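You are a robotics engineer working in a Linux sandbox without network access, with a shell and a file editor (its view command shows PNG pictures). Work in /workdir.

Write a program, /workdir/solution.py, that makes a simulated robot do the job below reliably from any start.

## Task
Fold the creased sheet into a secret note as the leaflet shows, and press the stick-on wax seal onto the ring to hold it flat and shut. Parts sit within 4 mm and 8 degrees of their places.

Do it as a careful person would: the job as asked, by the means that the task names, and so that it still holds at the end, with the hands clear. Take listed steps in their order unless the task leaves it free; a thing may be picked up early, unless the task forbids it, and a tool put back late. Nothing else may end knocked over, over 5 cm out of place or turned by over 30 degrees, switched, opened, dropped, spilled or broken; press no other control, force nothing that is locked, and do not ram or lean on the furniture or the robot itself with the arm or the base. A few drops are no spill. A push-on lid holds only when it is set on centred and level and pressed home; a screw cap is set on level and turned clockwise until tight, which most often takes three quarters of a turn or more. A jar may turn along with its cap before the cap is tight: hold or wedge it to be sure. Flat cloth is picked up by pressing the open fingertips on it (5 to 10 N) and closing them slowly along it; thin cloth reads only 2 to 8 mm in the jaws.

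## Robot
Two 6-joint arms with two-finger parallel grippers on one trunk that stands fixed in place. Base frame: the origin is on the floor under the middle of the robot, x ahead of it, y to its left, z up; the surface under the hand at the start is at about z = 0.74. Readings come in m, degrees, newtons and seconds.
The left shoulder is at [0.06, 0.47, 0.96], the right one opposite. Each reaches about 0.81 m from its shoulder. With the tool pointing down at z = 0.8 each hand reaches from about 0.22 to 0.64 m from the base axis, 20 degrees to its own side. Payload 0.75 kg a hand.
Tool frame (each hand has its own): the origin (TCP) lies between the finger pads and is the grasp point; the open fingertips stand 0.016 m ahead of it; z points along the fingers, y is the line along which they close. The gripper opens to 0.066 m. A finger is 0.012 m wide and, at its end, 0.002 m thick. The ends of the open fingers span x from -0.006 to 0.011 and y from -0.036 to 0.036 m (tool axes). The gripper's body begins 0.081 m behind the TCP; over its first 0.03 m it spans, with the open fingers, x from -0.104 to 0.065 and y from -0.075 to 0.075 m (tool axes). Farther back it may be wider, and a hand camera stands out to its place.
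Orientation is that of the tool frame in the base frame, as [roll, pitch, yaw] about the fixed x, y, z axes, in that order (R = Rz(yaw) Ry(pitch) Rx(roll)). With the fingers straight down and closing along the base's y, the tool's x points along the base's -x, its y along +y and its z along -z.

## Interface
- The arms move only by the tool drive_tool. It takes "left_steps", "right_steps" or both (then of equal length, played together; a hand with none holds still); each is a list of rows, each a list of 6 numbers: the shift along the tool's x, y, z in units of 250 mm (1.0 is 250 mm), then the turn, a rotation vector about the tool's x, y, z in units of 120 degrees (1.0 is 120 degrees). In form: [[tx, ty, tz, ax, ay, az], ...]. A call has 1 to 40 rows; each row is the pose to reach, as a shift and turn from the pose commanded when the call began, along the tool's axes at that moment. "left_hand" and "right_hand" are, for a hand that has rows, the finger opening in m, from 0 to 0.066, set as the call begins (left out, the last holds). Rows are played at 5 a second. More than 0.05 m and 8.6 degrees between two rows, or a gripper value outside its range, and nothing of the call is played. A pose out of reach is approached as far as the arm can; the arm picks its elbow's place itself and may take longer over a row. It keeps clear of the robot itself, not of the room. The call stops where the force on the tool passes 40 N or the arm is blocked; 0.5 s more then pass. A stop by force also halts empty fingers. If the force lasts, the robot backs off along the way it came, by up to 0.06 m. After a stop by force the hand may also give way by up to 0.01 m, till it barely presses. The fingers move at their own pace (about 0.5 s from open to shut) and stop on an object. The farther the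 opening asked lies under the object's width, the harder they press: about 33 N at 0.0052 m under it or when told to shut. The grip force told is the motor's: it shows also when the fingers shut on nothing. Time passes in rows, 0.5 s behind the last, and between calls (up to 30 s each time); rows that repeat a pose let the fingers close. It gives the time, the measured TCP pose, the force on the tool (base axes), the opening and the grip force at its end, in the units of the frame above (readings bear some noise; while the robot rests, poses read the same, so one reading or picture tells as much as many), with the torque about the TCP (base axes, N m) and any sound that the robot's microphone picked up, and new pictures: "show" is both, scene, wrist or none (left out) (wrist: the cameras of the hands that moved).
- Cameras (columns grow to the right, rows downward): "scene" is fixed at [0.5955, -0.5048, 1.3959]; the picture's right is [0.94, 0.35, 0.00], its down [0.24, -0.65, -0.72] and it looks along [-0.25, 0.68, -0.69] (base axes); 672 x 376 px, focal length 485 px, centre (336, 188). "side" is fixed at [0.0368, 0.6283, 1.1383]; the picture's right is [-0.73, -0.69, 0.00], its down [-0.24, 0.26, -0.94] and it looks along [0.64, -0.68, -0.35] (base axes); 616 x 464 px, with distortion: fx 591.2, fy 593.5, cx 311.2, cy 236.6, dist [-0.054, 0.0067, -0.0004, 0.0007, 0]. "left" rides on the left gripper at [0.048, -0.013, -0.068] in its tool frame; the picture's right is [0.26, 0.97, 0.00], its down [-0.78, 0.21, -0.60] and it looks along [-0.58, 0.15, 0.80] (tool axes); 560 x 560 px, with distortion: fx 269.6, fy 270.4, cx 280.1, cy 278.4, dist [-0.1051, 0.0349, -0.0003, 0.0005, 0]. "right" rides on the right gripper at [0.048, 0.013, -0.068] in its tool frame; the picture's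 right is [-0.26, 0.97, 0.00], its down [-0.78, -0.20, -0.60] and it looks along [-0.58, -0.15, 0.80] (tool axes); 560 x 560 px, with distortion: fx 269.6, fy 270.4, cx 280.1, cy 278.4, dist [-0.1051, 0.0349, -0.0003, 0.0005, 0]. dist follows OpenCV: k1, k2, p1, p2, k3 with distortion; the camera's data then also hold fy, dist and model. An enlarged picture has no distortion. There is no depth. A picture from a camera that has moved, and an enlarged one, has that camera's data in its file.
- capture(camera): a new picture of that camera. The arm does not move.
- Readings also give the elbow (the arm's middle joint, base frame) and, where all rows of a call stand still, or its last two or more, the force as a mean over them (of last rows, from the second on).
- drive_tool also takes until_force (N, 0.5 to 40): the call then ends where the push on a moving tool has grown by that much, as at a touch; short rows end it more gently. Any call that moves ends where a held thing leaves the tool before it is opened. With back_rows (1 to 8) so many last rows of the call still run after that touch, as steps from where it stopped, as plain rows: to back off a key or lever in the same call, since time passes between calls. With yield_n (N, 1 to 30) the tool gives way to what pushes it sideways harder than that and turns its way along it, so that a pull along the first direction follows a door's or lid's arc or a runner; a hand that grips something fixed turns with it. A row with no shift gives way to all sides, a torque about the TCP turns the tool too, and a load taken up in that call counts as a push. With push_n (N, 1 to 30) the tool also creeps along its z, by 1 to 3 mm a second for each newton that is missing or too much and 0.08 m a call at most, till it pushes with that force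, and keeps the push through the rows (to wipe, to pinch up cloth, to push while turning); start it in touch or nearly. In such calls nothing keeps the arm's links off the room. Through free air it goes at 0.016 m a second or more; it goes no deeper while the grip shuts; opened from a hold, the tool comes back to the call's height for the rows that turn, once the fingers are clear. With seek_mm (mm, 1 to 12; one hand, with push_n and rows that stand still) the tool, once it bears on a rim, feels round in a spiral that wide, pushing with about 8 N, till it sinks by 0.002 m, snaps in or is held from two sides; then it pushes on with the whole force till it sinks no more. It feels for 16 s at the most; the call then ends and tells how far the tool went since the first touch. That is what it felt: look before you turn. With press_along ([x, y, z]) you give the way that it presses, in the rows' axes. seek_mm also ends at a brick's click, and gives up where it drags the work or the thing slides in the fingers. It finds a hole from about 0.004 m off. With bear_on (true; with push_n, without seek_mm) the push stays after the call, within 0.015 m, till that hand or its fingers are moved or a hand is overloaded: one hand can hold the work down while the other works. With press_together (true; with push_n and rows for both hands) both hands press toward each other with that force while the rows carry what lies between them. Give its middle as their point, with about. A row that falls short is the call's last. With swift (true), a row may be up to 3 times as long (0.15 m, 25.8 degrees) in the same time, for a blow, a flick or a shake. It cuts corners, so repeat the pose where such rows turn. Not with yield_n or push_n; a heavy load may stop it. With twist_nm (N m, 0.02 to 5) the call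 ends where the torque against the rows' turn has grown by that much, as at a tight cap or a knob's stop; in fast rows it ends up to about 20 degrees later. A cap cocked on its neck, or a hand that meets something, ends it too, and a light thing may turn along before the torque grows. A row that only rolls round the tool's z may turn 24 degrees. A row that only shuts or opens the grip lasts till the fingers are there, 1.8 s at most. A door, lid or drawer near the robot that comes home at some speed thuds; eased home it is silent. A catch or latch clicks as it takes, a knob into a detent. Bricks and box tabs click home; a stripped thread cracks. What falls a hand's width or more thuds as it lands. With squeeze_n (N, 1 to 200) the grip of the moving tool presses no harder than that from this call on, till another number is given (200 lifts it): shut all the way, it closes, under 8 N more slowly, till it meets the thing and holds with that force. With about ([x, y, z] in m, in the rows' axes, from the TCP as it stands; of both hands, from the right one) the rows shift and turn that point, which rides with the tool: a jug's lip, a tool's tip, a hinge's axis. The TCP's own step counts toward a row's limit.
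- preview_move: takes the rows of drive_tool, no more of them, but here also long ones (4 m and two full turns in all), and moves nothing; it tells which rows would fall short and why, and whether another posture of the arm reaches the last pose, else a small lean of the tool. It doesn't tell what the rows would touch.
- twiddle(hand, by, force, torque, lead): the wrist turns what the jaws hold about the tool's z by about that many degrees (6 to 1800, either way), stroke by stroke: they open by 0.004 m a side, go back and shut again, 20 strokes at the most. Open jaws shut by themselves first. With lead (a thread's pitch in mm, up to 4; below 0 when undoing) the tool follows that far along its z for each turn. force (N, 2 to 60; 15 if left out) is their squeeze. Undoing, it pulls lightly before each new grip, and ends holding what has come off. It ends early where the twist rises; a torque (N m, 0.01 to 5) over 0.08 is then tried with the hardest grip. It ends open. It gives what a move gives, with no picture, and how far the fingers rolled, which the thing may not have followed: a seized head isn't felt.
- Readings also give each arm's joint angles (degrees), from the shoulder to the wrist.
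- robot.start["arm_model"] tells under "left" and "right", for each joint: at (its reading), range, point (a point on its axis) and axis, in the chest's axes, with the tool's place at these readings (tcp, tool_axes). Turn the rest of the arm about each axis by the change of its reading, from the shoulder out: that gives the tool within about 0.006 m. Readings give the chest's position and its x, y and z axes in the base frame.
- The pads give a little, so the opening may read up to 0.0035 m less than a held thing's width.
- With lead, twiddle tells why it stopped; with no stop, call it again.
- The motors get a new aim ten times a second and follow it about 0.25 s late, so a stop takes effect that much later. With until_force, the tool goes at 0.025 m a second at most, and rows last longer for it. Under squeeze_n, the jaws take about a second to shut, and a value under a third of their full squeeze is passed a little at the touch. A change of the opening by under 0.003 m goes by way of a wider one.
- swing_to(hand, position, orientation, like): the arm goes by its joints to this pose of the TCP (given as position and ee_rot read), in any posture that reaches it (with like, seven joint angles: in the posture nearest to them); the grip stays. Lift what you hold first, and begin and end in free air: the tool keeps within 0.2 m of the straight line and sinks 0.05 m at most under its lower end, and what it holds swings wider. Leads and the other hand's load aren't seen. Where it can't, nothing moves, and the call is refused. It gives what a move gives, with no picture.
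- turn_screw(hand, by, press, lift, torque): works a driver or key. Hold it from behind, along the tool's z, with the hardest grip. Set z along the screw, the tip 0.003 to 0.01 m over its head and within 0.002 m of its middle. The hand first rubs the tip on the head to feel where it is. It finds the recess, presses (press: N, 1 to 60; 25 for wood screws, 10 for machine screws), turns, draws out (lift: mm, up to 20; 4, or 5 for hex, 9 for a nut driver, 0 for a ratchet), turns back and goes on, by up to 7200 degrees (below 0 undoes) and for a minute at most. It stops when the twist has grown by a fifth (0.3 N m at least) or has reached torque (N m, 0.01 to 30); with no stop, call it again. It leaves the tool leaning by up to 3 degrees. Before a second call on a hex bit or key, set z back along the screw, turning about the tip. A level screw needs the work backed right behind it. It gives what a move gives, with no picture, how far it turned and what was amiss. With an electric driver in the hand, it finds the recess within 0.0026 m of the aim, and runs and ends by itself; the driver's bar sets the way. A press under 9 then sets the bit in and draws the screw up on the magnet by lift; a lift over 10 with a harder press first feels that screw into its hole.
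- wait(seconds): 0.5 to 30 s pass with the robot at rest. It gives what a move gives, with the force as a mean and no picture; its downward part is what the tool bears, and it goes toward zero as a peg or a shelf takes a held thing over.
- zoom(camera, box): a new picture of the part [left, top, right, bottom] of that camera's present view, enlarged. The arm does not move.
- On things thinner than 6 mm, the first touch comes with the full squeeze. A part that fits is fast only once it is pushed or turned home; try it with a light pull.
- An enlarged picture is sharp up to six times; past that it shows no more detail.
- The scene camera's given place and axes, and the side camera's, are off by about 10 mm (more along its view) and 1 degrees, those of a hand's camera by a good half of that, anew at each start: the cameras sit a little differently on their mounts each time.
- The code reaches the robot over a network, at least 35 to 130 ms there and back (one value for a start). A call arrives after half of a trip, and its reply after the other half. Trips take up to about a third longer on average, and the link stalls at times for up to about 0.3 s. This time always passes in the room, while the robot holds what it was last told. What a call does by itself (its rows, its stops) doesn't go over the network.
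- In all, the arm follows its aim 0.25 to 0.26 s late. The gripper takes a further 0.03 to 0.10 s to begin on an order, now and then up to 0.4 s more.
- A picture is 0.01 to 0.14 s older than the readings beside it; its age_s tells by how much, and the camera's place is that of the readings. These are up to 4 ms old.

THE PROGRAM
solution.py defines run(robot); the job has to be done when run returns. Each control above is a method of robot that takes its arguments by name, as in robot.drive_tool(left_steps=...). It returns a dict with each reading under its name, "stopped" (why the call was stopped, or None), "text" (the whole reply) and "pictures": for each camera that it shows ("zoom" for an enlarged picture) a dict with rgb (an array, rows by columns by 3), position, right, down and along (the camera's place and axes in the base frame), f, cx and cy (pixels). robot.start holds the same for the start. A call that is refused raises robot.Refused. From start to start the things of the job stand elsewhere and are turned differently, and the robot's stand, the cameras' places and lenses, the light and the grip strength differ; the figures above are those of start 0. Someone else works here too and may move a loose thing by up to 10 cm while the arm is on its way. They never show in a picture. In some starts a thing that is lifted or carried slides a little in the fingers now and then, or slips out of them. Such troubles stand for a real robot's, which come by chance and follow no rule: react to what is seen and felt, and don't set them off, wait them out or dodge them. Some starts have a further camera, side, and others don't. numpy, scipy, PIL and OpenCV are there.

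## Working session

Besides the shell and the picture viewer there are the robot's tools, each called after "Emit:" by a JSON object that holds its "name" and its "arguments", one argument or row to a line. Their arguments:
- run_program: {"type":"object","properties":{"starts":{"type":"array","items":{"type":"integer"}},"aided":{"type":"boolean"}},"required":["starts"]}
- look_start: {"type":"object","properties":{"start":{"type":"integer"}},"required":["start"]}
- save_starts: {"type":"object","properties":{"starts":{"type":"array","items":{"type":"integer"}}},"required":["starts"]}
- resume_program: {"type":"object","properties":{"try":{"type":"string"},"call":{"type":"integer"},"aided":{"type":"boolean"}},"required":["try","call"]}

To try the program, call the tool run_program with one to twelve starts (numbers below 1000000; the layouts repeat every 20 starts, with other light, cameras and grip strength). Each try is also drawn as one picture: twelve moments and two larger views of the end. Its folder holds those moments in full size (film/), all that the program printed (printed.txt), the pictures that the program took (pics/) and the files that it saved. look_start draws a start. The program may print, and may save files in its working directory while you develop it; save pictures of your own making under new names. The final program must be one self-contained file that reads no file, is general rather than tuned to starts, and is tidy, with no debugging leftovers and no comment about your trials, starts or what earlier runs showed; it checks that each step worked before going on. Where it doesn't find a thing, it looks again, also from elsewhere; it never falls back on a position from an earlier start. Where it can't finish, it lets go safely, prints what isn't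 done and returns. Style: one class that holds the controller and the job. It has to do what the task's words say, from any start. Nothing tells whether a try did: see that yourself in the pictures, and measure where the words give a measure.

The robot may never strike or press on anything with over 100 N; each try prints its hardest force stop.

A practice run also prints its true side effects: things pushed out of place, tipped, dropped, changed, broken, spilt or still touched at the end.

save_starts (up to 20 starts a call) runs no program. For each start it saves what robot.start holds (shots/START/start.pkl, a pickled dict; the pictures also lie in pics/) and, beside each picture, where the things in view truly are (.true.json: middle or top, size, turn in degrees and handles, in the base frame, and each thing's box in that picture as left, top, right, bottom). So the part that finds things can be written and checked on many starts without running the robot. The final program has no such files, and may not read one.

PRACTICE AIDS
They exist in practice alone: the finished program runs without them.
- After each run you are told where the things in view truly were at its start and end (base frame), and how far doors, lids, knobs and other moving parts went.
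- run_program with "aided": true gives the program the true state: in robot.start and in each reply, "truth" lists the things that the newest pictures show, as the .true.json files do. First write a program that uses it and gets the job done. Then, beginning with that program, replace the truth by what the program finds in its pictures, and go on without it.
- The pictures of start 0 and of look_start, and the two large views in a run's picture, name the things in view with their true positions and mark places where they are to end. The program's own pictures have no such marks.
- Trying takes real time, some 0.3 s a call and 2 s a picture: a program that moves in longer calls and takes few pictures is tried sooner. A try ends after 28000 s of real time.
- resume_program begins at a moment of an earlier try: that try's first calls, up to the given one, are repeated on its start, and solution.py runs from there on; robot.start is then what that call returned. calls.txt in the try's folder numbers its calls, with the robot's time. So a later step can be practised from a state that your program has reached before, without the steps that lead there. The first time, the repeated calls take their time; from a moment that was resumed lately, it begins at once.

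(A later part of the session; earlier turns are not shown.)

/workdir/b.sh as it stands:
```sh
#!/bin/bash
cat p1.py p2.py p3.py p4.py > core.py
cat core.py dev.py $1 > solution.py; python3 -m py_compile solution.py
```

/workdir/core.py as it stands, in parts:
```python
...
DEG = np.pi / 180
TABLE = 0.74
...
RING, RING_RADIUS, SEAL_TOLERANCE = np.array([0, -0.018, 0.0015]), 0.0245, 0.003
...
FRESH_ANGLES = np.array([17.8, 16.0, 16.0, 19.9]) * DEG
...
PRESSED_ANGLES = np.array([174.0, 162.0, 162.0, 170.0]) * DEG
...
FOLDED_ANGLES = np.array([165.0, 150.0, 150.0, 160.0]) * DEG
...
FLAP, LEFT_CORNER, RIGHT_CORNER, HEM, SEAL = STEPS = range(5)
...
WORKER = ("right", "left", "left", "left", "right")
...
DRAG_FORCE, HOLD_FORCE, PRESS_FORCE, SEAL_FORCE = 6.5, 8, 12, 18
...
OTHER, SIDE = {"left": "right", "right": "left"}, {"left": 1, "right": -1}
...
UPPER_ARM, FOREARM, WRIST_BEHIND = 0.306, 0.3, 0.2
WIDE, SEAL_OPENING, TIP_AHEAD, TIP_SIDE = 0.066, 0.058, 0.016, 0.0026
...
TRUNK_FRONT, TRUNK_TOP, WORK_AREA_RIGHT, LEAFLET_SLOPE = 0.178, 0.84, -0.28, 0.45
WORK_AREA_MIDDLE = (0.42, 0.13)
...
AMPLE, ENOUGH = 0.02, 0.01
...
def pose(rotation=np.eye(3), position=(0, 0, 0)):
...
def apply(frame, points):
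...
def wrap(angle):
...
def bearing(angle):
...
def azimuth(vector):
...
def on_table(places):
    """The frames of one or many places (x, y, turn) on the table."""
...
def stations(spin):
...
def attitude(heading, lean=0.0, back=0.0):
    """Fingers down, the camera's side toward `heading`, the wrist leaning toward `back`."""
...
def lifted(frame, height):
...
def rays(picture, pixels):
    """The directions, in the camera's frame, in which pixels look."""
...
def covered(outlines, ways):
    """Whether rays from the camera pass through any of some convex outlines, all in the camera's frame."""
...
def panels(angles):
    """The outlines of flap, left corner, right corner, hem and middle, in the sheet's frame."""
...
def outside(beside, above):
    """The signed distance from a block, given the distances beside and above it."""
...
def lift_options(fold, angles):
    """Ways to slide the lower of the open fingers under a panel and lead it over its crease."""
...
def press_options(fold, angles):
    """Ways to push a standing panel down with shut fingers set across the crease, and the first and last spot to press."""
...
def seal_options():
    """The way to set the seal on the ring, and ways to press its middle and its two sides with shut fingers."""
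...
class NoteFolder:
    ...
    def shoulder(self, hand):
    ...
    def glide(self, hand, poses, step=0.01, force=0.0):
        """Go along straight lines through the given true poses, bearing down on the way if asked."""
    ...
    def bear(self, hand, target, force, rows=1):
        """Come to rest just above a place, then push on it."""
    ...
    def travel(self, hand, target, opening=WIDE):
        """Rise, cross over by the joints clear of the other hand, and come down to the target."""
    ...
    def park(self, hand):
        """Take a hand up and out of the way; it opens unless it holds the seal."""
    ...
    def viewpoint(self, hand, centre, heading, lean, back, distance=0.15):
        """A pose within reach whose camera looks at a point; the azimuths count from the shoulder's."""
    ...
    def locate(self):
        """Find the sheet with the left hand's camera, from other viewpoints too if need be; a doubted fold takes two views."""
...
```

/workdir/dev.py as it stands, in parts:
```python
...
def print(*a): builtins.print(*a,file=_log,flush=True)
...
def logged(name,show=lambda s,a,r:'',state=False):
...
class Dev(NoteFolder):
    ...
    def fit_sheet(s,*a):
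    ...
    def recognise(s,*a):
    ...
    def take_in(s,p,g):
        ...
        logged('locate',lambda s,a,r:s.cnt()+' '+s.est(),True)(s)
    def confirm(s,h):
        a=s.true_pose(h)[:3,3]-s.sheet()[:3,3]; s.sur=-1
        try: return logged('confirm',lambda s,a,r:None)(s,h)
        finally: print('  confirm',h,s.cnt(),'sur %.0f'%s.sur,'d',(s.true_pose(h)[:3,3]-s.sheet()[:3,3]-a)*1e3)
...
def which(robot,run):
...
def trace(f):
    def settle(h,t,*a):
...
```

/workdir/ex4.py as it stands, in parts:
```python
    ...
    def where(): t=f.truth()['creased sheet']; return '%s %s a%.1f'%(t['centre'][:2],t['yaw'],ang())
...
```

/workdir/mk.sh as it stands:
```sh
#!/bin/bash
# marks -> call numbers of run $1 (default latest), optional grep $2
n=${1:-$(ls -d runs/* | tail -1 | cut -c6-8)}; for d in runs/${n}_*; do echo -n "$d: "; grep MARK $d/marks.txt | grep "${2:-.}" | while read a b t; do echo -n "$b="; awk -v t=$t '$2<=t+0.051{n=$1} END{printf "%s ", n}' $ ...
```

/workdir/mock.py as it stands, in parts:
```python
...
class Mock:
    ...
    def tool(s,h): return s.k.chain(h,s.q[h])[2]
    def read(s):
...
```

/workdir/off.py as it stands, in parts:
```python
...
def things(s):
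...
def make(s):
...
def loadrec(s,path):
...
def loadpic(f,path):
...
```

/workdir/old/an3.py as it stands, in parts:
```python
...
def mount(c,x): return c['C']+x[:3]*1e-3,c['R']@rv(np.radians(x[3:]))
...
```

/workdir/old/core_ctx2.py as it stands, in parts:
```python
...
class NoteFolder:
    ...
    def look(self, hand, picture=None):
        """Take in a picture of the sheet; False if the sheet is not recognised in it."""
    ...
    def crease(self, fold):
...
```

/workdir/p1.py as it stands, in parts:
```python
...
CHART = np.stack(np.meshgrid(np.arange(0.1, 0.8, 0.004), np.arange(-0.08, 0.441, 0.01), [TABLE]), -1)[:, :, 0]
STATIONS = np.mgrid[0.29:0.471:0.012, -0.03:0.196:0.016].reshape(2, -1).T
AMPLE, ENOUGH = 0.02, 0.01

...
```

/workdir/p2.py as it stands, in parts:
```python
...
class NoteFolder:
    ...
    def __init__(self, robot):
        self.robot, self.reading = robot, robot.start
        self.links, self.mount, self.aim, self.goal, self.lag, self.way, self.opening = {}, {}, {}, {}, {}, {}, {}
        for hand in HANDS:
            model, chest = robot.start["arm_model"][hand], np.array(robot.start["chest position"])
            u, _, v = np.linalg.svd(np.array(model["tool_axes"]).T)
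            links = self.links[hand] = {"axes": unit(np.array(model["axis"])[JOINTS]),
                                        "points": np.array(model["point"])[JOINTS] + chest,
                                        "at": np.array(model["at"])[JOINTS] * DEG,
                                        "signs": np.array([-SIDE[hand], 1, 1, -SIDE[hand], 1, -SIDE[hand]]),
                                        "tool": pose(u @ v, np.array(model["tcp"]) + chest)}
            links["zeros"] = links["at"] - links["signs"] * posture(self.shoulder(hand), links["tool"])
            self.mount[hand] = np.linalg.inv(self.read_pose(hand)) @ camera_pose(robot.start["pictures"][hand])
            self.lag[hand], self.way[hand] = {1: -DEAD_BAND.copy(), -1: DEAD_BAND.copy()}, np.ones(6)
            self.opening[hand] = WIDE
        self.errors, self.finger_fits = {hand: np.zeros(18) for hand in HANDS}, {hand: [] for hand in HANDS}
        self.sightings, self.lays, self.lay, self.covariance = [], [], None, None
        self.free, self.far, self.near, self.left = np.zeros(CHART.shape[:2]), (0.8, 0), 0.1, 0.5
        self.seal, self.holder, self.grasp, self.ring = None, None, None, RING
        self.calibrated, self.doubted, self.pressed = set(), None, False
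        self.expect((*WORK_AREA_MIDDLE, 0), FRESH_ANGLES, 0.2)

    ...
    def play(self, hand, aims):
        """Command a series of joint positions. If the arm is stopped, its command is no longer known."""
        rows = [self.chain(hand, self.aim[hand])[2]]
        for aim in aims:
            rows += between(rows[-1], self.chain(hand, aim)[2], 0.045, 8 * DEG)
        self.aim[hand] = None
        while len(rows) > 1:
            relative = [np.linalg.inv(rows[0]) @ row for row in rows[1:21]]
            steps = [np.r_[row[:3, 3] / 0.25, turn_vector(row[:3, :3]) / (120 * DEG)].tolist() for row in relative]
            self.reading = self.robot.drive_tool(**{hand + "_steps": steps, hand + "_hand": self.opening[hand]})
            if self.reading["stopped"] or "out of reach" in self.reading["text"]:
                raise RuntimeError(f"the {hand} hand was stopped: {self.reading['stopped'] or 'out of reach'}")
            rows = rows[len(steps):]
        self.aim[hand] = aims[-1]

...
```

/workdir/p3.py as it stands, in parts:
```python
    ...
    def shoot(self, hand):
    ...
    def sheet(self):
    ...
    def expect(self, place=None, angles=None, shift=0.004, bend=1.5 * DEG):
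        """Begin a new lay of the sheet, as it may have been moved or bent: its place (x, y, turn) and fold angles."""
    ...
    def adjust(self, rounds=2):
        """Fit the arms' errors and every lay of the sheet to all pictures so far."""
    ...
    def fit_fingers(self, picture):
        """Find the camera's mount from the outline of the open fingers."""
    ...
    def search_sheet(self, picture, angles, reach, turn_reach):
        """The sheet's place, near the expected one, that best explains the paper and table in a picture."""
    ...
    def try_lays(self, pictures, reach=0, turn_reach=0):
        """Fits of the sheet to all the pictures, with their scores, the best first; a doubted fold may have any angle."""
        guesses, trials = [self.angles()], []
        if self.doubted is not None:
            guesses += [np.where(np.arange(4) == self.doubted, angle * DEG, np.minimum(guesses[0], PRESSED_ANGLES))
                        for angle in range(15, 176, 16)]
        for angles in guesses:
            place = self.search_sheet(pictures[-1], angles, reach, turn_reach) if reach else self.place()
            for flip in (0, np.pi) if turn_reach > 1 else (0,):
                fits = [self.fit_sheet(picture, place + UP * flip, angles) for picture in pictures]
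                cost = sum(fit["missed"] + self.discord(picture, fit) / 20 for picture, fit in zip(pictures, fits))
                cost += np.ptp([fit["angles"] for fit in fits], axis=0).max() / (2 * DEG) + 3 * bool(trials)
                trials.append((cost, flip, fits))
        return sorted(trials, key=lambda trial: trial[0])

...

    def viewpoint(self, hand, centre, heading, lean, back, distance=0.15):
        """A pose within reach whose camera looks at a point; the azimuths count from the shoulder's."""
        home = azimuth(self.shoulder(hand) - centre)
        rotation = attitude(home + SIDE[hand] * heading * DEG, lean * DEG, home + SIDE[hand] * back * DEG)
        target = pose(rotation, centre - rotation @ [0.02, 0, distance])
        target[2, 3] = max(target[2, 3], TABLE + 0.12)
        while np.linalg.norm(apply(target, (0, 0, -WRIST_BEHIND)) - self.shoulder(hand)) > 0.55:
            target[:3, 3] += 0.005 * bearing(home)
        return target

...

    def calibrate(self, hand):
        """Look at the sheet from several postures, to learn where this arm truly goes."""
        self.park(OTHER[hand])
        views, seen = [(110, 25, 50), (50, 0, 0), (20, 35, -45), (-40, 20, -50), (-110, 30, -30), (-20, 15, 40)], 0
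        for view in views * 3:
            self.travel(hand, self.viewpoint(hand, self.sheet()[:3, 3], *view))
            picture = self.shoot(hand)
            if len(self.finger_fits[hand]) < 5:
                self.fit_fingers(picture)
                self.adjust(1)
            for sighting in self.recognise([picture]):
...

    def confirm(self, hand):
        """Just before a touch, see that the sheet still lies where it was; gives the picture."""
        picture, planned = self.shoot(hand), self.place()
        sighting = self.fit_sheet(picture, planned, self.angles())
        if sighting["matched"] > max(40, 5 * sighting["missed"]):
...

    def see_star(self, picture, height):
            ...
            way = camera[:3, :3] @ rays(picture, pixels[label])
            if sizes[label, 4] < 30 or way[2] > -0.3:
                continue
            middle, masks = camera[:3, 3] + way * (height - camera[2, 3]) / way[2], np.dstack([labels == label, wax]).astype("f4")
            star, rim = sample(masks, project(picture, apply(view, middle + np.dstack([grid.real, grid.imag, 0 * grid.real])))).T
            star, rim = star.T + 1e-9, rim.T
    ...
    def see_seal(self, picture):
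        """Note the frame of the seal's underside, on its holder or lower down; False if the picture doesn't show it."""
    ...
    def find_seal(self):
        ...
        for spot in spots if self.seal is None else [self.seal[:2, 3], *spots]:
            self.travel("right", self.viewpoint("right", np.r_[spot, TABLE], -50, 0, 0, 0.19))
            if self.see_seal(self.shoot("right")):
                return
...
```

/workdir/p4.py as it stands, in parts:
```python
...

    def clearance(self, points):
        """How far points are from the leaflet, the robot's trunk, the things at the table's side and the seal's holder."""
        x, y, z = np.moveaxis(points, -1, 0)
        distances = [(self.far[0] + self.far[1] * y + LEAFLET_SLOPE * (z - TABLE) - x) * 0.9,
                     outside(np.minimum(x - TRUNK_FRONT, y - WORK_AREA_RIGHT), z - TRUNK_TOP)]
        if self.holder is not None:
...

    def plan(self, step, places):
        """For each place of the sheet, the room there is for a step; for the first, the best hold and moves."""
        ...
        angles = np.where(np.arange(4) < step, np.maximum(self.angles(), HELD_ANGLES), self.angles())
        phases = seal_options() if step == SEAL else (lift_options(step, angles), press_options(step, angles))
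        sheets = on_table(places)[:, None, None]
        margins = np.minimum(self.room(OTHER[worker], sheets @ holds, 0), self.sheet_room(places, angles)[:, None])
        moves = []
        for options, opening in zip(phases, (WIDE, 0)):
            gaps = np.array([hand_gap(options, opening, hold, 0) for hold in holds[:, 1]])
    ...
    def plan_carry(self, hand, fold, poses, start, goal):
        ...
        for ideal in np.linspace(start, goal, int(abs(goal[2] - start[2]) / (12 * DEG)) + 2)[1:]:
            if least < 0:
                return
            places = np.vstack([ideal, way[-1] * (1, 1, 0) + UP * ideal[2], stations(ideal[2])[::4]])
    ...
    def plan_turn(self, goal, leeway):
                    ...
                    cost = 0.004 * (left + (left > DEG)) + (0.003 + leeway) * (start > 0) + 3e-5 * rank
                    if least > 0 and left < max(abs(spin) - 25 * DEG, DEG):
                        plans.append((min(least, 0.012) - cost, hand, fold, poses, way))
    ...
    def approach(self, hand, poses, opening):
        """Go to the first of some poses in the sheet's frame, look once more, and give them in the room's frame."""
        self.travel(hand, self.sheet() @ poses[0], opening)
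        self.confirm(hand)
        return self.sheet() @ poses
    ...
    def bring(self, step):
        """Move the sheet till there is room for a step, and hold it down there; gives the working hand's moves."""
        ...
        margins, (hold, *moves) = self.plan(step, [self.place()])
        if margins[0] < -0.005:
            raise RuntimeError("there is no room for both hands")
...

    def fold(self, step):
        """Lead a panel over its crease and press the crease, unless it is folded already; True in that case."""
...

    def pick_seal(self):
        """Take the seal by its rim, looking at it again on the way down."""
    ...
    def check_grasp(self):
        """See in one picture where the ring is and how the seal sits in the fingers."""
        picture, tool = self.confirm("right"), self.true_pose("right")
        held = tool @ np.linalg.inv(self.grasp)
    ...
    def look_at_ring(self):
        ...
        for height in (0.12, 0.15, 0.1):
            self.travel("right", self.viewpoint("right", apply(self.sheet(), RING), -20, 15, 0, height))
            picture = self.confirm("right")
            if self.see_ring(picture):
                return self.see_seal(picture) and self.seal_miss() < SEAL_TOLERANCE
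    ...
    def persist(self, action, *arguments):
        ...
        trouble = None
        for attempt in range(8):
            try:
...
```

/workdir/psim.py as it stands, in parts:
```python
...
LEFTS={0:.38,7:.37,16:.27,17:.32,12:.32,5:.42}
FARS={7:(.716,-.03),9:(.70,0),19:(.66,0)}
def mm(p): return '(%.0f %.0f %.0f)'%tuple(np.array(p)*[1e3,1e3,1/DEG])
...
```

View /workdir/pics/m.png

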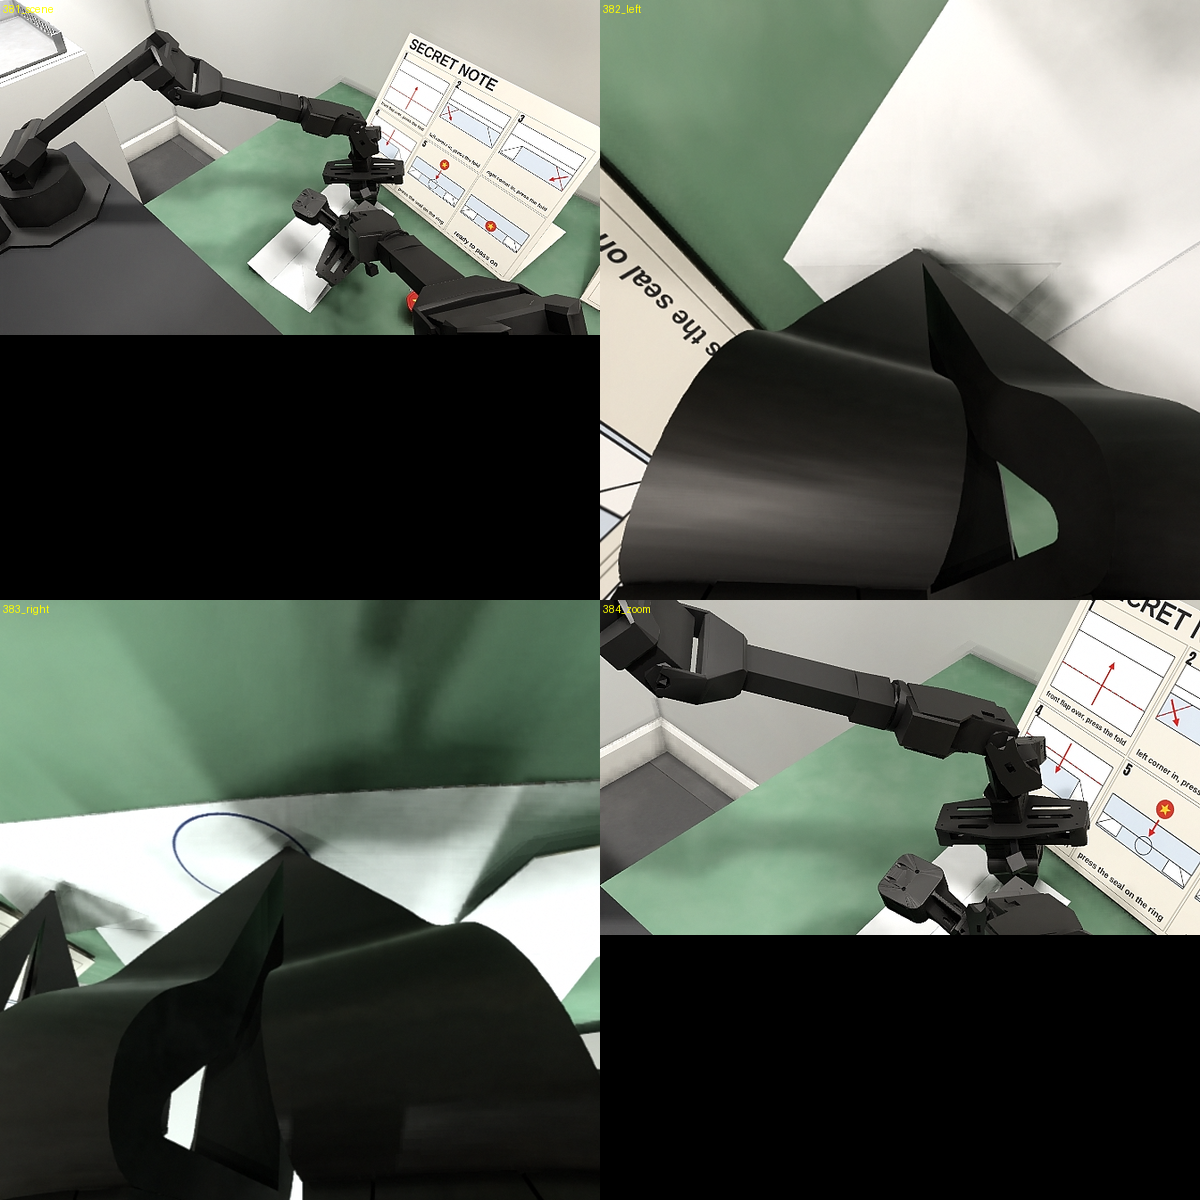

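```bash
cd /workdir
cat > t26.py <<'E'
exec(open('off.py').read())
f=loadrec(45,'runs/037_start45/f2_400.pkl')
p=loadpic(f,sorted(glob.glob('runs/037_start45/pics/*_left.png'))[2][:-4])
rows,cols=np.indices((560,560))[:,::3,::3]; R=rays(p,np.dstack([cols,rows]).astype(float)); vis=(p['image'].max(2)>50)[rows,cols]
vis=cv2.erode(vis.astype('u1'),np.ones((3,3)))>0; vis[125:]&=(abs(cols-280)<120)[125:]
def sil(tool,place,ang):
    V=np.linalg.inv(tool@f.mount['left'])@on_table(place)
    return covered([apply(V,s) for s in panels(ang)],R)&vis
def score(view,cx,place,k):
    home=azimuth(f.shoulder('left')-on_table(place)[:3,3])
    c=apply(on_table(place),(cx,0,0)); tool=f.viewpoint('left',c,*view)
    base=np.array([175,16 if k==1 else 162,16,20.]); S=[]
    for a in (14,48,83,125,162):
        b=base.copy(); b[k]=a; S.append(sil(tool,place,b*DEG))
    X=[(S[i]^S[j]).sum()*9 for i,j in ((0,2),(0,4),(2,4),(1,2),(3,4))]
    return X,f.room('left',tool[None],WIDE)*1e3,S[0].sum()*9
for place in ((0.40,0.08,0),(0.35,0.03,0),(0.35,0.17,0)):
  side=np.clip(wrap(place[2]+np.pi/2-azimuth(f.shoulder('left')-on_table(place)[:3,3]))/DEG,-60,10)
  for k in (1,2):
    print(place,k,'side %.0f'%side,'now',score((side,46,side,.16),0,place,k),score((30,10,30,.2),0,place,k))
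    out=[]
    for cx,h,b,lean in product((0,.05,.1),(-60,-30,0,30,60),(-75,-45,-15,15),(46,)):
        X,room,A=score((b+h,lean,b,.16),cx*(-1 if k==1 else 1),place,k)
        if room>5: out.append((min(X),cx,h,b,lean,X,round(room),A))
    for o in sorted(out,reverse=True)[:5]: print('   ',str(o).replace('np.int64',''))
E
python3 t26.py | sed 's/np.int64//g;s/np.float64//g'
```

```text
(0.4, 0.08, 0) 1 side -41 now ([(918), (855), (801), (603), (846)], (65.07744373632003), (58671)) ([(0), (0), (0), (0), (0)], (74.3540015903337), (42759))
    ((891), 0, 0, -15, 46, [(1656), (891), (1701), (1512), (1521)], 20, (50850))
    ((837), 0, 0, 15, 46, [(1269), (837), (1116), (1269), (1791)], 21, (48339))
    ((774), 0, -30, -15, 46, [(1152), (774), (1098), (900), (1035)], 14, (68625))
    ((648), 0.05, 30, -45, 46, [(963), (774), (873), (648), (891)], 73, (50247))
    ((648), 0, -30, 15, 46, [(1332), (648), (1260), (1332), (1512)], 23, (57969))
(0.4, 0.08, 0) 2 side -41 now ([(540), (612), (486), (387), (612)], (65.07744373632003), (58590)) ([(216), (225), (135), (216), (0)], (74.3540015903337), (42732))
    ((900), 0, -30, -75, 46, [(2124), (900), (2214), (2088), (1881)], 33, (48987))
    ((855), 0, 0, -75, 46, [(1305), (855), (1206), (1017), (1161)], 46, (65565))
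    ((666), 0, -30, -45, 46, [(1107), (999), (882), (666), (945)], 35, (56628))
    ((648), 0.05, -30, -45, 46, [(909), (648), (891), (657), (801)], 44, (54801))
    ((576), 0, 30, -75, 46, [(810), (630), (774), (576), (855)], 42, (66222))
(0.35, 0.03, 0) 1 side -33 now ([(918), (855), (801), (603), (846)], (51.421535623413185), (58671)) ([(0), (0), (0), (0), (0)], (70.85410808974501), (42768))
    ((981), 0, 0, -15, 46, [(1467), (981), (1404), (1098), (1278)], 19, (52470))
    ((909), 0, 0, 15, 46, [(1512), (909), (1467), (1512), (1728)], 21, (48204))
    ((693), 0, 30, -45, 46, [(810), (873), (729), (693), (918)], 73, (51057))
    ((675), 0.05, 30, -15, 46, [(1305), (675), (1260), (1152), (1125)], 23, (43200))
    ((666), 0, -30, 15, 46, [(1404), (666), (1404), (1404), (1404)], 23, (59535))
(0.35, 0.03, 0) 2 side -33 now ([(540), (612), (486), (387), (612)], (51.421535623413185), (58590)) ([(252), (225), (135), (261), (0)], (70.85410808974501), (42732))
    ((1062), 0, -30, -75, 46, [(2475), (1062), (2457), (2475), (2142)], 35, (47295))
    ((873), 0, -30, -45, 46, [(1440), (1143), (1179), (873), (1143)], 38, (53730))
    ((864), 0, 0, -75, 46, [(1530), (864), (1422), (1296), (1296)], 43, (62973))
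    ((675), 0.05, -30, -45, 46, [(1062), (675), (999), (873), (936)], 45, (50373))
    ((648), 0, 30, -75, 46, [(945), (648), (909), (738), (900)], 39, (73863))
(0.35, 0.17, 0) 1 side -44 now ([(918), (855), (801), (603), (846)], (56.849120485517936), (58671)) ([(0), (0), (0), (0), (0)], (89.71860491070663), (42867))
    ((783), 0, 0, 15, 46, [(945), (792), (783), (945), (1638)], 20, (48519))
    ((783), 0, 0, -15, 46, [(1629), (783), (1746), (1548), (1584)], 20, (50364))
    ((702), 0, -30, 15, 46, [(1269), (702), (1125), (1269), (1503)], 21, (57393))
    ((666), 0.05, 30, -45, 46, [(981), (765), (900), (666), (909)], 52, (49059))
    ((594), 0.05, 60, -15, 46, [(1080), (594), (1044), (1080), (1224)], 11, (47475))
(0.35, 0.17, 0) 2 side -44 now ([(540), (612), (486), (387), (612)], (56.849120485517936), (58590)) ([(234), (216), (126), (216), (0)], (89.71860491070663), (42849))
    ((900), 0, 0, -75, 46, [(1413), (900), (1179), (1080), (1134)], 66, (66654))
    ((900), 0, -30, -75, 46, [(1926), (900), (2052), (1881), (1773)], 11, (49482))
    ((630), 0, -30, -45, 46, [(972), (909), (819), (630), (864)], 13, (57996))
    ((567), 0.05, -30, -45, 46, [(810), (639), (801), (567), (801)], 20, (57411))
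    ((567), 0, -60, -45, 46, [(918), (567), (1305), (927), (1341)], 8, (40374))
```

```bash
cd /workdir; python3 - <<'E'
s=open('p3.py').read()
a=s[s.index('    def viewpoint(self'):s.index('    def calibrate(self')]
b='''    def look(self, hand, centre, heading, lean=0, back=0, distance=0.15):
        """A picture of a spot on the table, leaning less where room is short; the azimuths count from the shoulder's."""
        centre, targets = np.r_[centre[:2], TABLE], []
        home = azimuth(self.shoulder(hand) - centre)
        for share in (1, 0.85, 0.7, 0.5, 0):
            rotation = attitude(home + SIDE[hand] * heading * DEG, share * lean * DEG, home + SIDE[hand] * back * DEG)
            target = pose(rotation, centre - rotation @ [0.02, 0, distance])
            target[2, 3] = max(target[2, 3], TABLE + 0.12)
            while np.linalg.norm(apply(target, (0, 0, -WRIST_BEHIND)) - self.shoulder(hand)) > 0.55:
                target[:3, 3] += 0.005 * bearing(home)
            targets.append(target)
        self.travel(hand, max(targets, key=lambda target: min(self.room(hand, target[None], WIDE), ENOUGH)))
        return self.shoot(hand)

    def locate(self):
        """Find the sheet with the left hand's camera, from other viewpoints too if need be; look aslant at a doubted fold."""
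        self.park("right")
        views = [(self.place(), 30, 10, 30, 0.2), (WORK_AREA_MIDDLE, 15, 0, 0, 0.25), ((0.36, 0.03), 60, 0, 0, 0.25),
                 ((0.38, 0.24), -30, 0, 0, 0.25), ((0.46, 0.1), -100, 0, 0, 0.25)]
        for view in views if self.sightings else views[1:]:
            pictures = [self.look("left", *view)]
            if not self.finger_fits["left"]:
                self.fit_fingers(pictures[0])
                self.adjust()
            sightings = self.recognise(pictures)
            if sightings and self.doubted is not None:
                place = sightings[0]["place"]
                side = np.clip(wrap(place[2] + np.pi / 2 - azimuth(self.shoulder("left") - place)) / DEG, -50, -20)
                pictures += [self.look("left", place, side + swing, 46, side + swing, 0.16) for swing in (22, -28)]
                sightings = self.recognise(pictures)
            for picture, sighting in zip(pictures, sightings):
                self.take_in(picture, sighting)
            if sightings:
                self.doubted = None
                return
        raise RuntimeError("the sheet was not found")

'''
s=s.replace(a,b)
s=s.replace('''            self.travel(hand, self.viewpoint(hand, self.sheet()[:3, 3], *view))
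            picture = self.shoot(hand)
''','''            picture = self.look(hand, self.place(), *view)
''')
s=s.replace('''            self.travel("right", self.viewpoint("right", np.r_[spot, TABLE], -50, 0, 0, 0.19))
            if self.see_seal(self.shoot("right")):''','''            if self.see_seal(self.look("right", spot, -50, distance=0.19)):''')
s=s.replace("self.search_sheet(pictures[-1], angles","self.search_sheet(pictures[0], angles")
a=s[s.index('    def confirm(self'):s.index('        sighting = self.fit_sheet(picture, planned')]
b='''    def confirm(self, picture):
        """See in a picture that the sheet still lies where it was; gives the picture."""
        planned = self.place()
'''
s=s.replace(a,b)
open('p3.py','w').write(s)

s=open('p4.py').read()
s=s.replace("self.confirm(hand)","self.confirm(self.shoot(hand))").replace('picture, tool = self.confirm("right"),','picture, tool = self.confirm(self.shoot("right")),')
s=s.replace('''            self.travel("right", self.viewpoint("right", apply(self.sheet(), RING), -20, 15, 0, height))
            picture = self.confirm("right")
''','''            picture = self.confirm(self.look("right", apply(self.sheet(), RING), -20, 15, 0, height))
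''')
s=s.replace('''        phases = seal_options() if step == SEAL else (lift_options(step, angles), press_options(step, angles))
''','''        phases = list(zip(seal_options() if step == SEAL else (lift_options(step, angles), press_options(step, angles)), (WIDE, 0)))
''')
s=s.replace("for options, opening in zip(phases, (WIDE, 0)):","for options, opening in phases[1:] if self.stands(step) else phases:")
s=s.replace('''    def plan(self, step, places):''','''    def stands(self, step):
        return step < SEAL and self.angles()[step] > 65 * DEG

    def plan(self, step, places):''')
a=s[s.index('    def fold(self, step):'):s.index('    def pick_seal(self):')]
b='''    def lift(self, hand, poses):
        """Lead a panel over its crease with one open finger, and come back the same way so as not to hook it."""
        self.glide(hand, [poses[1]])
        self.settle(hand, poses[1])
        self.glide(hand, poses[2:9], 0.006)
        self.glide(hand, poses[[7, 6, 5, 9]], 0.012)

    def press(self, hand, poses):
        """Push a standing panel down, and press on three spots along its crease."""
        self.glide(hand, poses[1:7], 0.008)
        for spot in (poses[7], poses[7:9].mean(0), poses[8]):
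            self.bear(hand, spot, PRESS_FORCE, 8)
            self.glide(hand, [lifted(spot, 0.007)])
        self.glide(hand, [poses[9]], 0.012)

    def fold(self, step):
        """Do what a fold needs next, to lift the panel or to press it; True if it is folded already."""
        if self.angles()[step] > FOLDED_ANGLES[step]:
            return True
        hand, moves = WORKER[step], self.bring(step)
        work, opening, angles = (self.press, 0, PRESSED_ANGLES) if len(moves) == 1 else (self.lift, WIDE, 90 * DEG)
        poses = self.approach(hand, moves[0], opening)
        self.doubted = step
        work(hand, poses)
        self.expect(angles=np.where(np.arange(4) == step, angles, self.angles()), bend=4 * DEG)
        self.park(hand)
        return False

'''
s=s.replace(a,b)
s=s.replace("for attempt in range(8):","for attempt in range(10):")
open('p4.py','w').write(s)
s=open('dev.py').read()
s=s.replace('''    def confirm(s,h):
        a=''','''    def confirm(s,p):
        h=p['hand']; a=''').replace("logged('confirm',lambda s,a,r:None)(s,h)","logged('confirm',lambda s,a,r:None)(s,p)")
open('dev.py','w').write(s)
E
grep -h "!!" runs/037_start46/log.txt | cut -c1-600 | head -4;  grep -v "  confirm\|views" runs/037_start56/log.txt | cut -c1-200 | head -20; ls runs/037_start56/*.pkl
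```

```text
!! t111 glide RuntimeError('the left hand was stopped: out of reach') | T 18 16 16 20 (423 24 -91) ["left hand out of reach, approached as far as the arm can: row 4 (row 4: the arm would meet the robot's body; short by 0.011 m and 0.0 degrees)"]
!! t834 bear RuntimeError('the left hand was stopped: out of reach') | T 180 8 16 20 (362 38 -6) ["left hand out of reach, approached as far as the arm can: row 6 (row 6: the arm would meet the robot's body; short by 0.004 m and 1.0 degrees)"]
  not recognised 109/6
t21 locate 187/0 E [18. 17. 16. 20.] [356.  32. -91.] | T 18 16 16 20 (364 35 -91)
t48 calibrate left n7 fingers 5 far [ 500. -200.] near/left [168. 270.] E [18. 16. 16. 20.] [354.  31. -92.] | T 18 16 16 20 (364 35 -91)
t78 calibrate right n13 fingers 5 far [ 508. -220.] near/left [168. 270.] E [18. 16. 16. 20.] [361.  34. -91.] | T 18 16 16 20 (364 35 -91)
t81 find_seal [ 634.4 -144.5  -79.6] z741 holder False | TS [0.319, -0.231, 0.787] -114.0 0 
!! t81 plan_turn RuntimeError('there is no room to turn the sheet') | T 18 16 16 20 (364 35 -91) []
t90 locate 143/0 E [18. 16. 16. 20.] [361.  34. -91.] | T 18 16 16 20 (364 35 -91)
!! t90 plan_turn RuntimeError('there is no room to turn the sheet') | T 18 16 16 20 (364 35 -91) []
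t99 locate 145/0 E [18. 16. 16. 20.] [361.  34. -91.] | T 18 16 16 20 (364 35 -91)
t99 plan_turn right fold 0 skew 28 [410.  -30.  -90.9] -> [338.   2.   0.] 
t123 drag [410.  -30.  -90.9] | T 17 16 16 22 (405 -22 -89)
t123 turn_sheet [338.   2.   0.] -> [410.  -30.  -90.9] fold None | T 17 16 16 22 (405 -22 -89)
t135 locate 131/0 E [17. 16. 16. 22.] [403. -25. -89.] | T 17 16 16 22 (405 -22 -89)
!! t135 plan_turn RuntimeError('there is no room to turn the sheet') | T 17 16 16 22 (405 -22 -89) []
t147 locate 136/0 E [17. 16. 16. 22.] [403. -25. -89.] | T 17 16 16 22 (405 -22 -89)
!! t147 plan_turn RuntimeError('there is no room to turn the sheet') | T 17 16 16 22 (405 -22 -89) []
t159 locate 135/1 E [17. 16. 16. 22.] [403. -25. -89.] | T 17 16 16 22 (405 -22 -89)
!! t159 plan_turn RuntimeError('there is no room to turn the sheet') | T 17 16 16 22 (405 -22 -89) []
t171 locate 135/1 E [17. 16. 16. 22.] [403. -25. -89.] | T 17 16 16 22 (405 -22 -89)
!! t171 plan_turn RuntimeError('there is no room to turn the sheet') | T 17 16 16 22 (405 -22 -89) []
runs/037_start56/f0_147.pkl
runs/037_start56/f0_159.pkl
runs/037_start56/f0_171.pkl
runs/037_start56/f0_182.pkl
runs/037_start56/f0_194.pkl
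runs/037_start56/f0_81.pkl
runs/037_start56/f0_90.pkl
runs/037_start56/f0_99.pkl
runs/037_start56/rec_18.pkl
runs/037_start56/rec_21.pkl
```

```bash
cd /workdir; python3 - <<'E'
s=open('p3.py').read()
s=s.replace('''            if sizes[label, 4] < 30 or way[2] > -0.3:
                continue
            middle, masks = camera[:3, 3] + way * (height - camera[2, 3]) / way[2], np.dstack([labels == label, wax]).astype("f4")
''','''            middle = camera[:3, 3] + way * (height - camera[2, 3]) / min(way[2], -0.01)
            if sizes[label, 4] < 30 or way[2] > -0.3 or self.before_leaflet(middle) < 0:
                continue
            masks = np.dstack([labels == label, wax]).astype("f4")
''')
open('p3.py','w').write(s)
s=open('p4.py').read()
s=s.replace('''    def clearance(self, points):''','''    def before_leaflet(self, points):
        return 0.9 * (self.far[0] + self.far[1] * points[..., 1] + LEAFLET_SLOPE * (points[..., 2] - TABLE) - points[..., 0])

    def clearance(self, points):''')
s=s.replace('''        distances = [(self.far[0] + self.far[1] * y + LEAFLET_SLOPE * (z - TABLE) - x) * 0.9,
                     outside(np.minimum(x - TRUNK_FRONT, y - WORK_AREA_RIGHT), z - TRUNK_TOP)]''','''        distances = [self.before_leaflet(points), outside(np.minimum(x - TRUNK_FRONT, y - WORK_AREA_RIGHT), z - TRUNK_TOP)]''')
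open('p4.py','w').write(s)
E
./b.sh; python3 mont.py 2 600 shots/16/pics/*scene.png runs/037_start56/film/06*.png shots/16/pics/*left.png shots/16/pics/*right.png; python3 - <<'E'
exec(open('/workdir/off.py').read())
for s in range(20):
    T=things(s); f=make(s); print(s,'far %.3f %.2f near %.3f'%(*f.far,f.near),'sheet',T['creased sheet']['centre'][:2],T['creased sheet']['yaw'],'holder',T.get('seal holder',{}).get('centre'))
E
```

```text
0 far 0.639 -0.07 near 0.200 sheet [0.486, 0.108] 97.0 holder [0.531, -0.133, 0.762]
1 far 0.590 0.14 near 0.150 sheet [0.404, 0.055] -58.0 holder [0.418, -0.23, 0.762]
2 far 0.652 0.03 near 0.200 sheet [0.408, 0.105] -143.0 holder [0.438, -0.113, 0.762]
3 far 0.588 -0.03 near 0.150 sheet [0.438, 0.161] -94.0 holder [0.304, -0.163, 0.762]
4 far 0.589 -0.21 near 0.150 sheet [0.398, 0.091] -115.0 holder [0.471, -0.131, 0.762]
5 far 0.573 0.16 near 0.150 sheet [0.427, 0.241] -71.0 holder [0.409, -0.142, 0.762]
6 far 0.556 -0.16 near 0.150 sheet [0.41, 0.028] -90.0 holder [0.468, -0.171, 0.762]
7 far 0.603 -0.00 near 0.250 sheet [0.48, 0.078] 172.0 holder [0.523, -0.175, 0.762]
8 far 0.589 -0.12 near 0.200 sheet [0.427, 0.132] -112.0 holder [0.444, -0.119, 0.762]
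9 far 0.603 -0.00 near 0.250 sheet [0.424, 0.106] -24.0 holder [0.464, -0.165, 0.762]
10 far 0.700 -0.11 near 0.250 sheet [0.455, 0.061] -50.0 holder [0.383, -0.179, 0.762]
11 far 0.642 -0.07 near 0.200 sheet [0.396, 0.058] -110.0 holder [0.546, -0.173, 0.762]
12 far 0.610 -0.02 near 0.200 sheet [0.467, 0.042] -92.0 holder [0.375, -0.217, 0.762]
13 far 0.585 -0.14 near 0.150 sheet [0.416, 0.124] -102.0 holder [0.391, -0.122, 0.762]
14 far 0.538 0.12 near 0.200 sheet [0.437, 0.124] -96.0 holder [0.405, -0.128, 0.762]
15 far 0.562 -0.07 near 0.150 sheet [0.408, 0.175] 105.0 holder [0.414, -0.157, 0.762]
16 far 0.514 -0.19 near 0.150 sheet [0.364, 0.035] -91.0 holder [0.348, -0.243, 0.762]
17 far 0.636 -0.29 near 0.200 sheet [0.383, 0.138] 93.0 holder [0.474, -0.163, 0.762]
18 far 0.599 0.02 near 0.150 sheet [0.367, 0.074] -95.0 holder [0.506, -0.094, 0.762]
19 far 0.603 -0.00 near 0.200 sheet [0.412, 0.103] 9.0 holder [0.445, -0.096, 0.762]
```

View /workdir/pics/m.png

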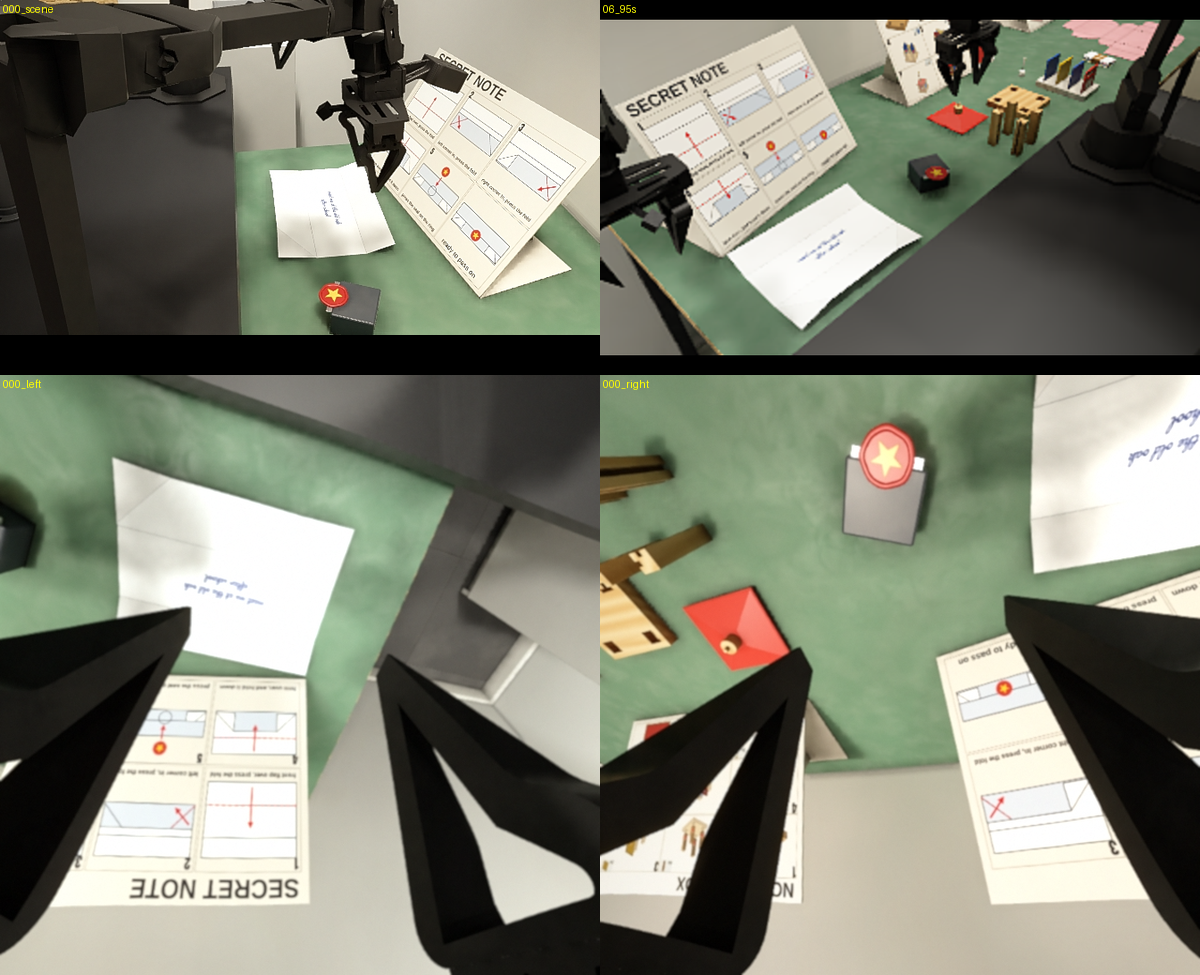

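```bash
cd /workdir; cat > t27.py <<'E'
exec(open('psim.py').read().split("if __name__")[0])
STATIONS = np.mgrid[0.29:0.471:0.012, -0.078:0.196:0.016].reshape(2, -1).T
for s in map(int,sys.argv[1:]):
    f=make(s); f.left=LEFTS.get(s,.3); f.far=FARS.get(s,(f.far[0]-.006,f.far[1])); f.near=max(f.near,.172)
    for yaw in (-90,-60,-45,-30,-15,0,15,30):
        o=[]; f.expect(angles=FRESH_ANGLES)
        for step in STEPS:
            P=stations(yaw*DEG); m=f.plan(step,P)[0]; b=m.argmax(); o.append('%3.0f %-14s'%(m[b]*1e3,mm(P[b])[:-1].rsplit(' ',1)[0]+')'))
            if step<4: f.expect(angles=np.where(np.arange(4)==step,PRESSED_ANGLES,f.angles()))
        print(s,yaw,*o,flush=True)
E
python3 t27.py 16 & python3 t27.py 14 > /tmp/o14; wait; cat /tmp/o14
```

```text
16 -90  -6 (410 -46)       20 (326 -30)       -7 (302 130)      -11 (290 18)        20 (302 -30)     
16 -60  -2 (386 -14)       20 (350 -30)        3 (302 98)        18 (302 -14)       20 (302 -30)     
16 -45  -5 (362 -14)       18 (338 -30)       -4 (326 130)       18 (326 -14)       20 (326 -46)     
16 -30  -0 (362 -62)       13 (350 -78)       -3 (314 162)       18 (338 -46)       18 (338 -78)     
16 -15   3 (350 -14)        9 (350 -78)       -6 (314 178)       18 (338 -78)       18 (350 -78)     
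16 0  16 (338 34)         3 (374 -78)        0 (314 -46)       20 (338 -46)       12 (326 -78)     
16 15  16 (350 -30)        2 (374 -78)       -3 (338 2)         19 (362 -78)       18 (338 -78)     
16 30   5 (350 -46)       -7 (374 2)         -1 (350 -46)       14 (362 -62)       20 (338 -78)     
14 -90   7 (434 98)        20 (326 98)        -7 (302 130)       16 (326 146)       19 (290 34)      
14 -60   3 (386 98)        20 (350 82)        10 (314 114)       20 (314 82)        12 (302 50)      
14 -45   4 (374 114)       20 (362 82)         8 (326 146)       20 (350 162)        8 (326 66)      
14 -30   4 (374 98)        18 (362 82)        14 (338 178)       20 (350 130)       15 (350 34)      
14 -15  17 (362 82)        18 (374 114)       13 (350 178)       20 (350 114)       18 (350 18)      
14 0  18 (350 66)        15 (386 114)       18 (350 178)       20 (362 162)       19 (350 18)      
14 15  12 (350 146)       12 (386 82)        20 (362 178)       20 (362 162)       20 (350 -14)     
14 30  -1 (362 98)         3 (410 98)        20 (374 162)       20 (374 178)       20 (350 -14)     
```

```bash
cd /workdir; python3 - <<'E'
s=open('p1.py').read()
s=s.replace("-0.03:0.196:0.016]","-0.062:0.196:0.016]").replace("AMPLE, ENOUGH = 0.02, 0.01","AMPLE, ENOUGH, TIGHT = 0.02, 0.01, -0.008")
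open('p1.py','w').write(s)
s=open('p2.py').read()
s=s.replace('''            if self.reading["stopped"] or "out of reach" in self.reading["text"]:
''','''            if self.reading["stopped"] or "out of reach" in self.reading["text"]:
                self.trunk_margin += 0.004 * ("robot's body" in self.reading["text"])
''')
s=s.replace("        self.seal, self.holder, self.grasp, self.ring =","        self.trunk_margin = 0.0\n        self.seal, self.holder, self.grasp, self.ring =")
open('p2.py','w').write(s)
s=open('p4.py').read()
s=s.replace("distances = [self.before_leaflet(points), outside(np.minimum(x - TRUNK_FRONT, y - WORK_AREA_RIGHT), z - TRUNK_TOP)]","distances = [self.before_leaflet(points),\n                     outside(np.minimum(x - TRUNK_FRONT, y - WORK_AREA_RIGHT), z - TRUNK_TOP) - self.trunk_margin]")
s=s.replace("            if least < 0:\n","            if least < TIGHT:\n").replace("if least > 0 and left <","if least > TIGHT and left <").replace("if margins[0] < -0.005:","if margins[0] < TIGHT:")
open('p4.py','w').write(s)
E
./b.sh; python3 psim.py 16 14 6 17 4 1 36 34 56 > /tmp/o1 & python3 psim.py 0 2 3 5 7 10 11 15 18; wait; cat /tmp/o1
```

```text
0 (486 108 97) [lF -0] drag l31 (374 151 97) [lF -47] l13 (338 130 0) S0:10 drag l36 (398 82 0) S1:18 S2:16 S3:20 drag l38 (350 18 0) S4:20 10s
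2 (408 105 -143) [lF 47] l50 (386 98 -360) S0:18 S1:12 S2:17 S3:20 drag l37 (350 18 -360) S4:20 7s
3 (438 161 -94) [lF -0] l23 (403 64 0) S0:19 S1:18 drag l40 (350 98 0) S2:18 S3:20 drag l37 (350 18 0) S4:20 7s
5 (427 241 -71) [lF -0] l24 (362 114 0) S0:18 drag l41 (410 82 0) S1:18 drag l41 (338 98 0) S2:19 S3:20 drag l39 (338 18 0) S4:20 7s
7 (480 78 172) [lF -0] l31 (422 82 0) S0:18 S1:15 drag l40 (398 98 0) S2:17 S3:20 drag l23 (420 -20 0) S4:17 9s
10 (455 61 -50) [lF 47] l26 (458 34 -0) S0:15 S1:18 drag l20 (398 98 -0) S2:17 S3:20 drag l23 (420 -20 -0) S4:17 7s
11 (396 58 -110) [rF -0] drag l17 (422 -30 -110) [rF -0] r19 (410 18 -0) S0:20 S1:18 drag l27 (350 114 -0) S2:19 S3:20 drag l37 (350 18 -0) S4:20 10s
15 (408 175 105) [lF -0] drag l27 (314 162 105) [lF -0] l15 (338 98 0) S0:20 drag l42 (386 98 0) S1:17 drag l26 (338 178 0) S2:18 S3:20 drag l28 (338 58 0) drag l40 (338 18 0) S4:20 11s
18 (367 74 -95) [lF -0] drag l42 (446 130 -95) [lF -0] l31 (338 98 -0) S0:20 drag l42 (398 114 -0) S1:17 S2:16 S3:20 drag l39 (338 18 -0) S4:20 8s
16 (364 35 -91) [rF 47] drag r18 (410 -46 -91) [rF 47] r3 (338 2 -0) S0:16 drag l27 (362 -14 -0) S1:2 drag l28 (314 -14 -0) S2:0 drag l32 (338 -14 -0) S3:20 drag l24 (326 -46 -0) S4:12 13s
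14 (437 124 -96) [lF -0] l22 (350 98 0) S0:18 drag l44 (386 114 0) S1:15 drag l28 (350 178 0) S2:18 S3:20 drag l30 (350 58 0) drag l38 (350 18 0) S4:19 8s
6 (410 28 -90) [rF -47] drag l28 (422 82 -90) [rF -47] r13 (338 2 0) S0:20 drag l36 (386 34 0) S1:14 drag l36 (338 18 0) S2:14 S3:20 S4:18 10s
17 (383 138 93) [lF -0] drag l20 (290 178 93) [lF -0] l14 (350 82 0) S0:20 drag l44 (398 82 0) S1:18 drag l43 (350 98 0) S2:18 S3:20 drag l37 (350 18 0) S4:20 11s
4 (398 91 -115) [lF -47] l4 (362 82 -0) S0:20 drag l44 (398 82 -0) S1:17 drag l45 (350 66 -0) S2:16 S3:20 drag l38 (350 18 -0) S4:20 8s
1 (404 55 -58) [rF -0] r13 (350 50 0) S0:20 drag l33 (398 34 0) S1:18 drag l34 (338 98 0) S2:19 S3:20 drag l39 (338 18 0) S4:20 8s
16 (350 61 -90) [rF 47] drag r11 (409 -44 -90) [rF 47] r2 (338 2 -0) S0:16 drag l27 (362 -14 -0) S1:2 drag l28 (314 -14 -0) S2:0 drag l32 (338 -14 -0) S3:20 drag l24 (326 -46 -0) S4:12 12s
14 (411 148 -87) [lF -0] drag l46 (434 162 -87) [lF -0] l19 (362 114 0) S0:18 drag l42 (386 114 0) S1:15 drag l28 (350 178 0) S2:18 S3:20 drag l30 (350 58 0) drag l38 (350 18 0) S4:19 10s
16 (379 15 -85) [lF -0] drag r21 (422 -46 -85) [rF -0] r11 (338 2 0) S0:16 drag l27 (362 -14 0) S1:2 drag l28 (314 -14 0) S2:0 drag l32 (338 -14 0) S3:20 drag l24 (326 -46 0) S4:12 12s
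```

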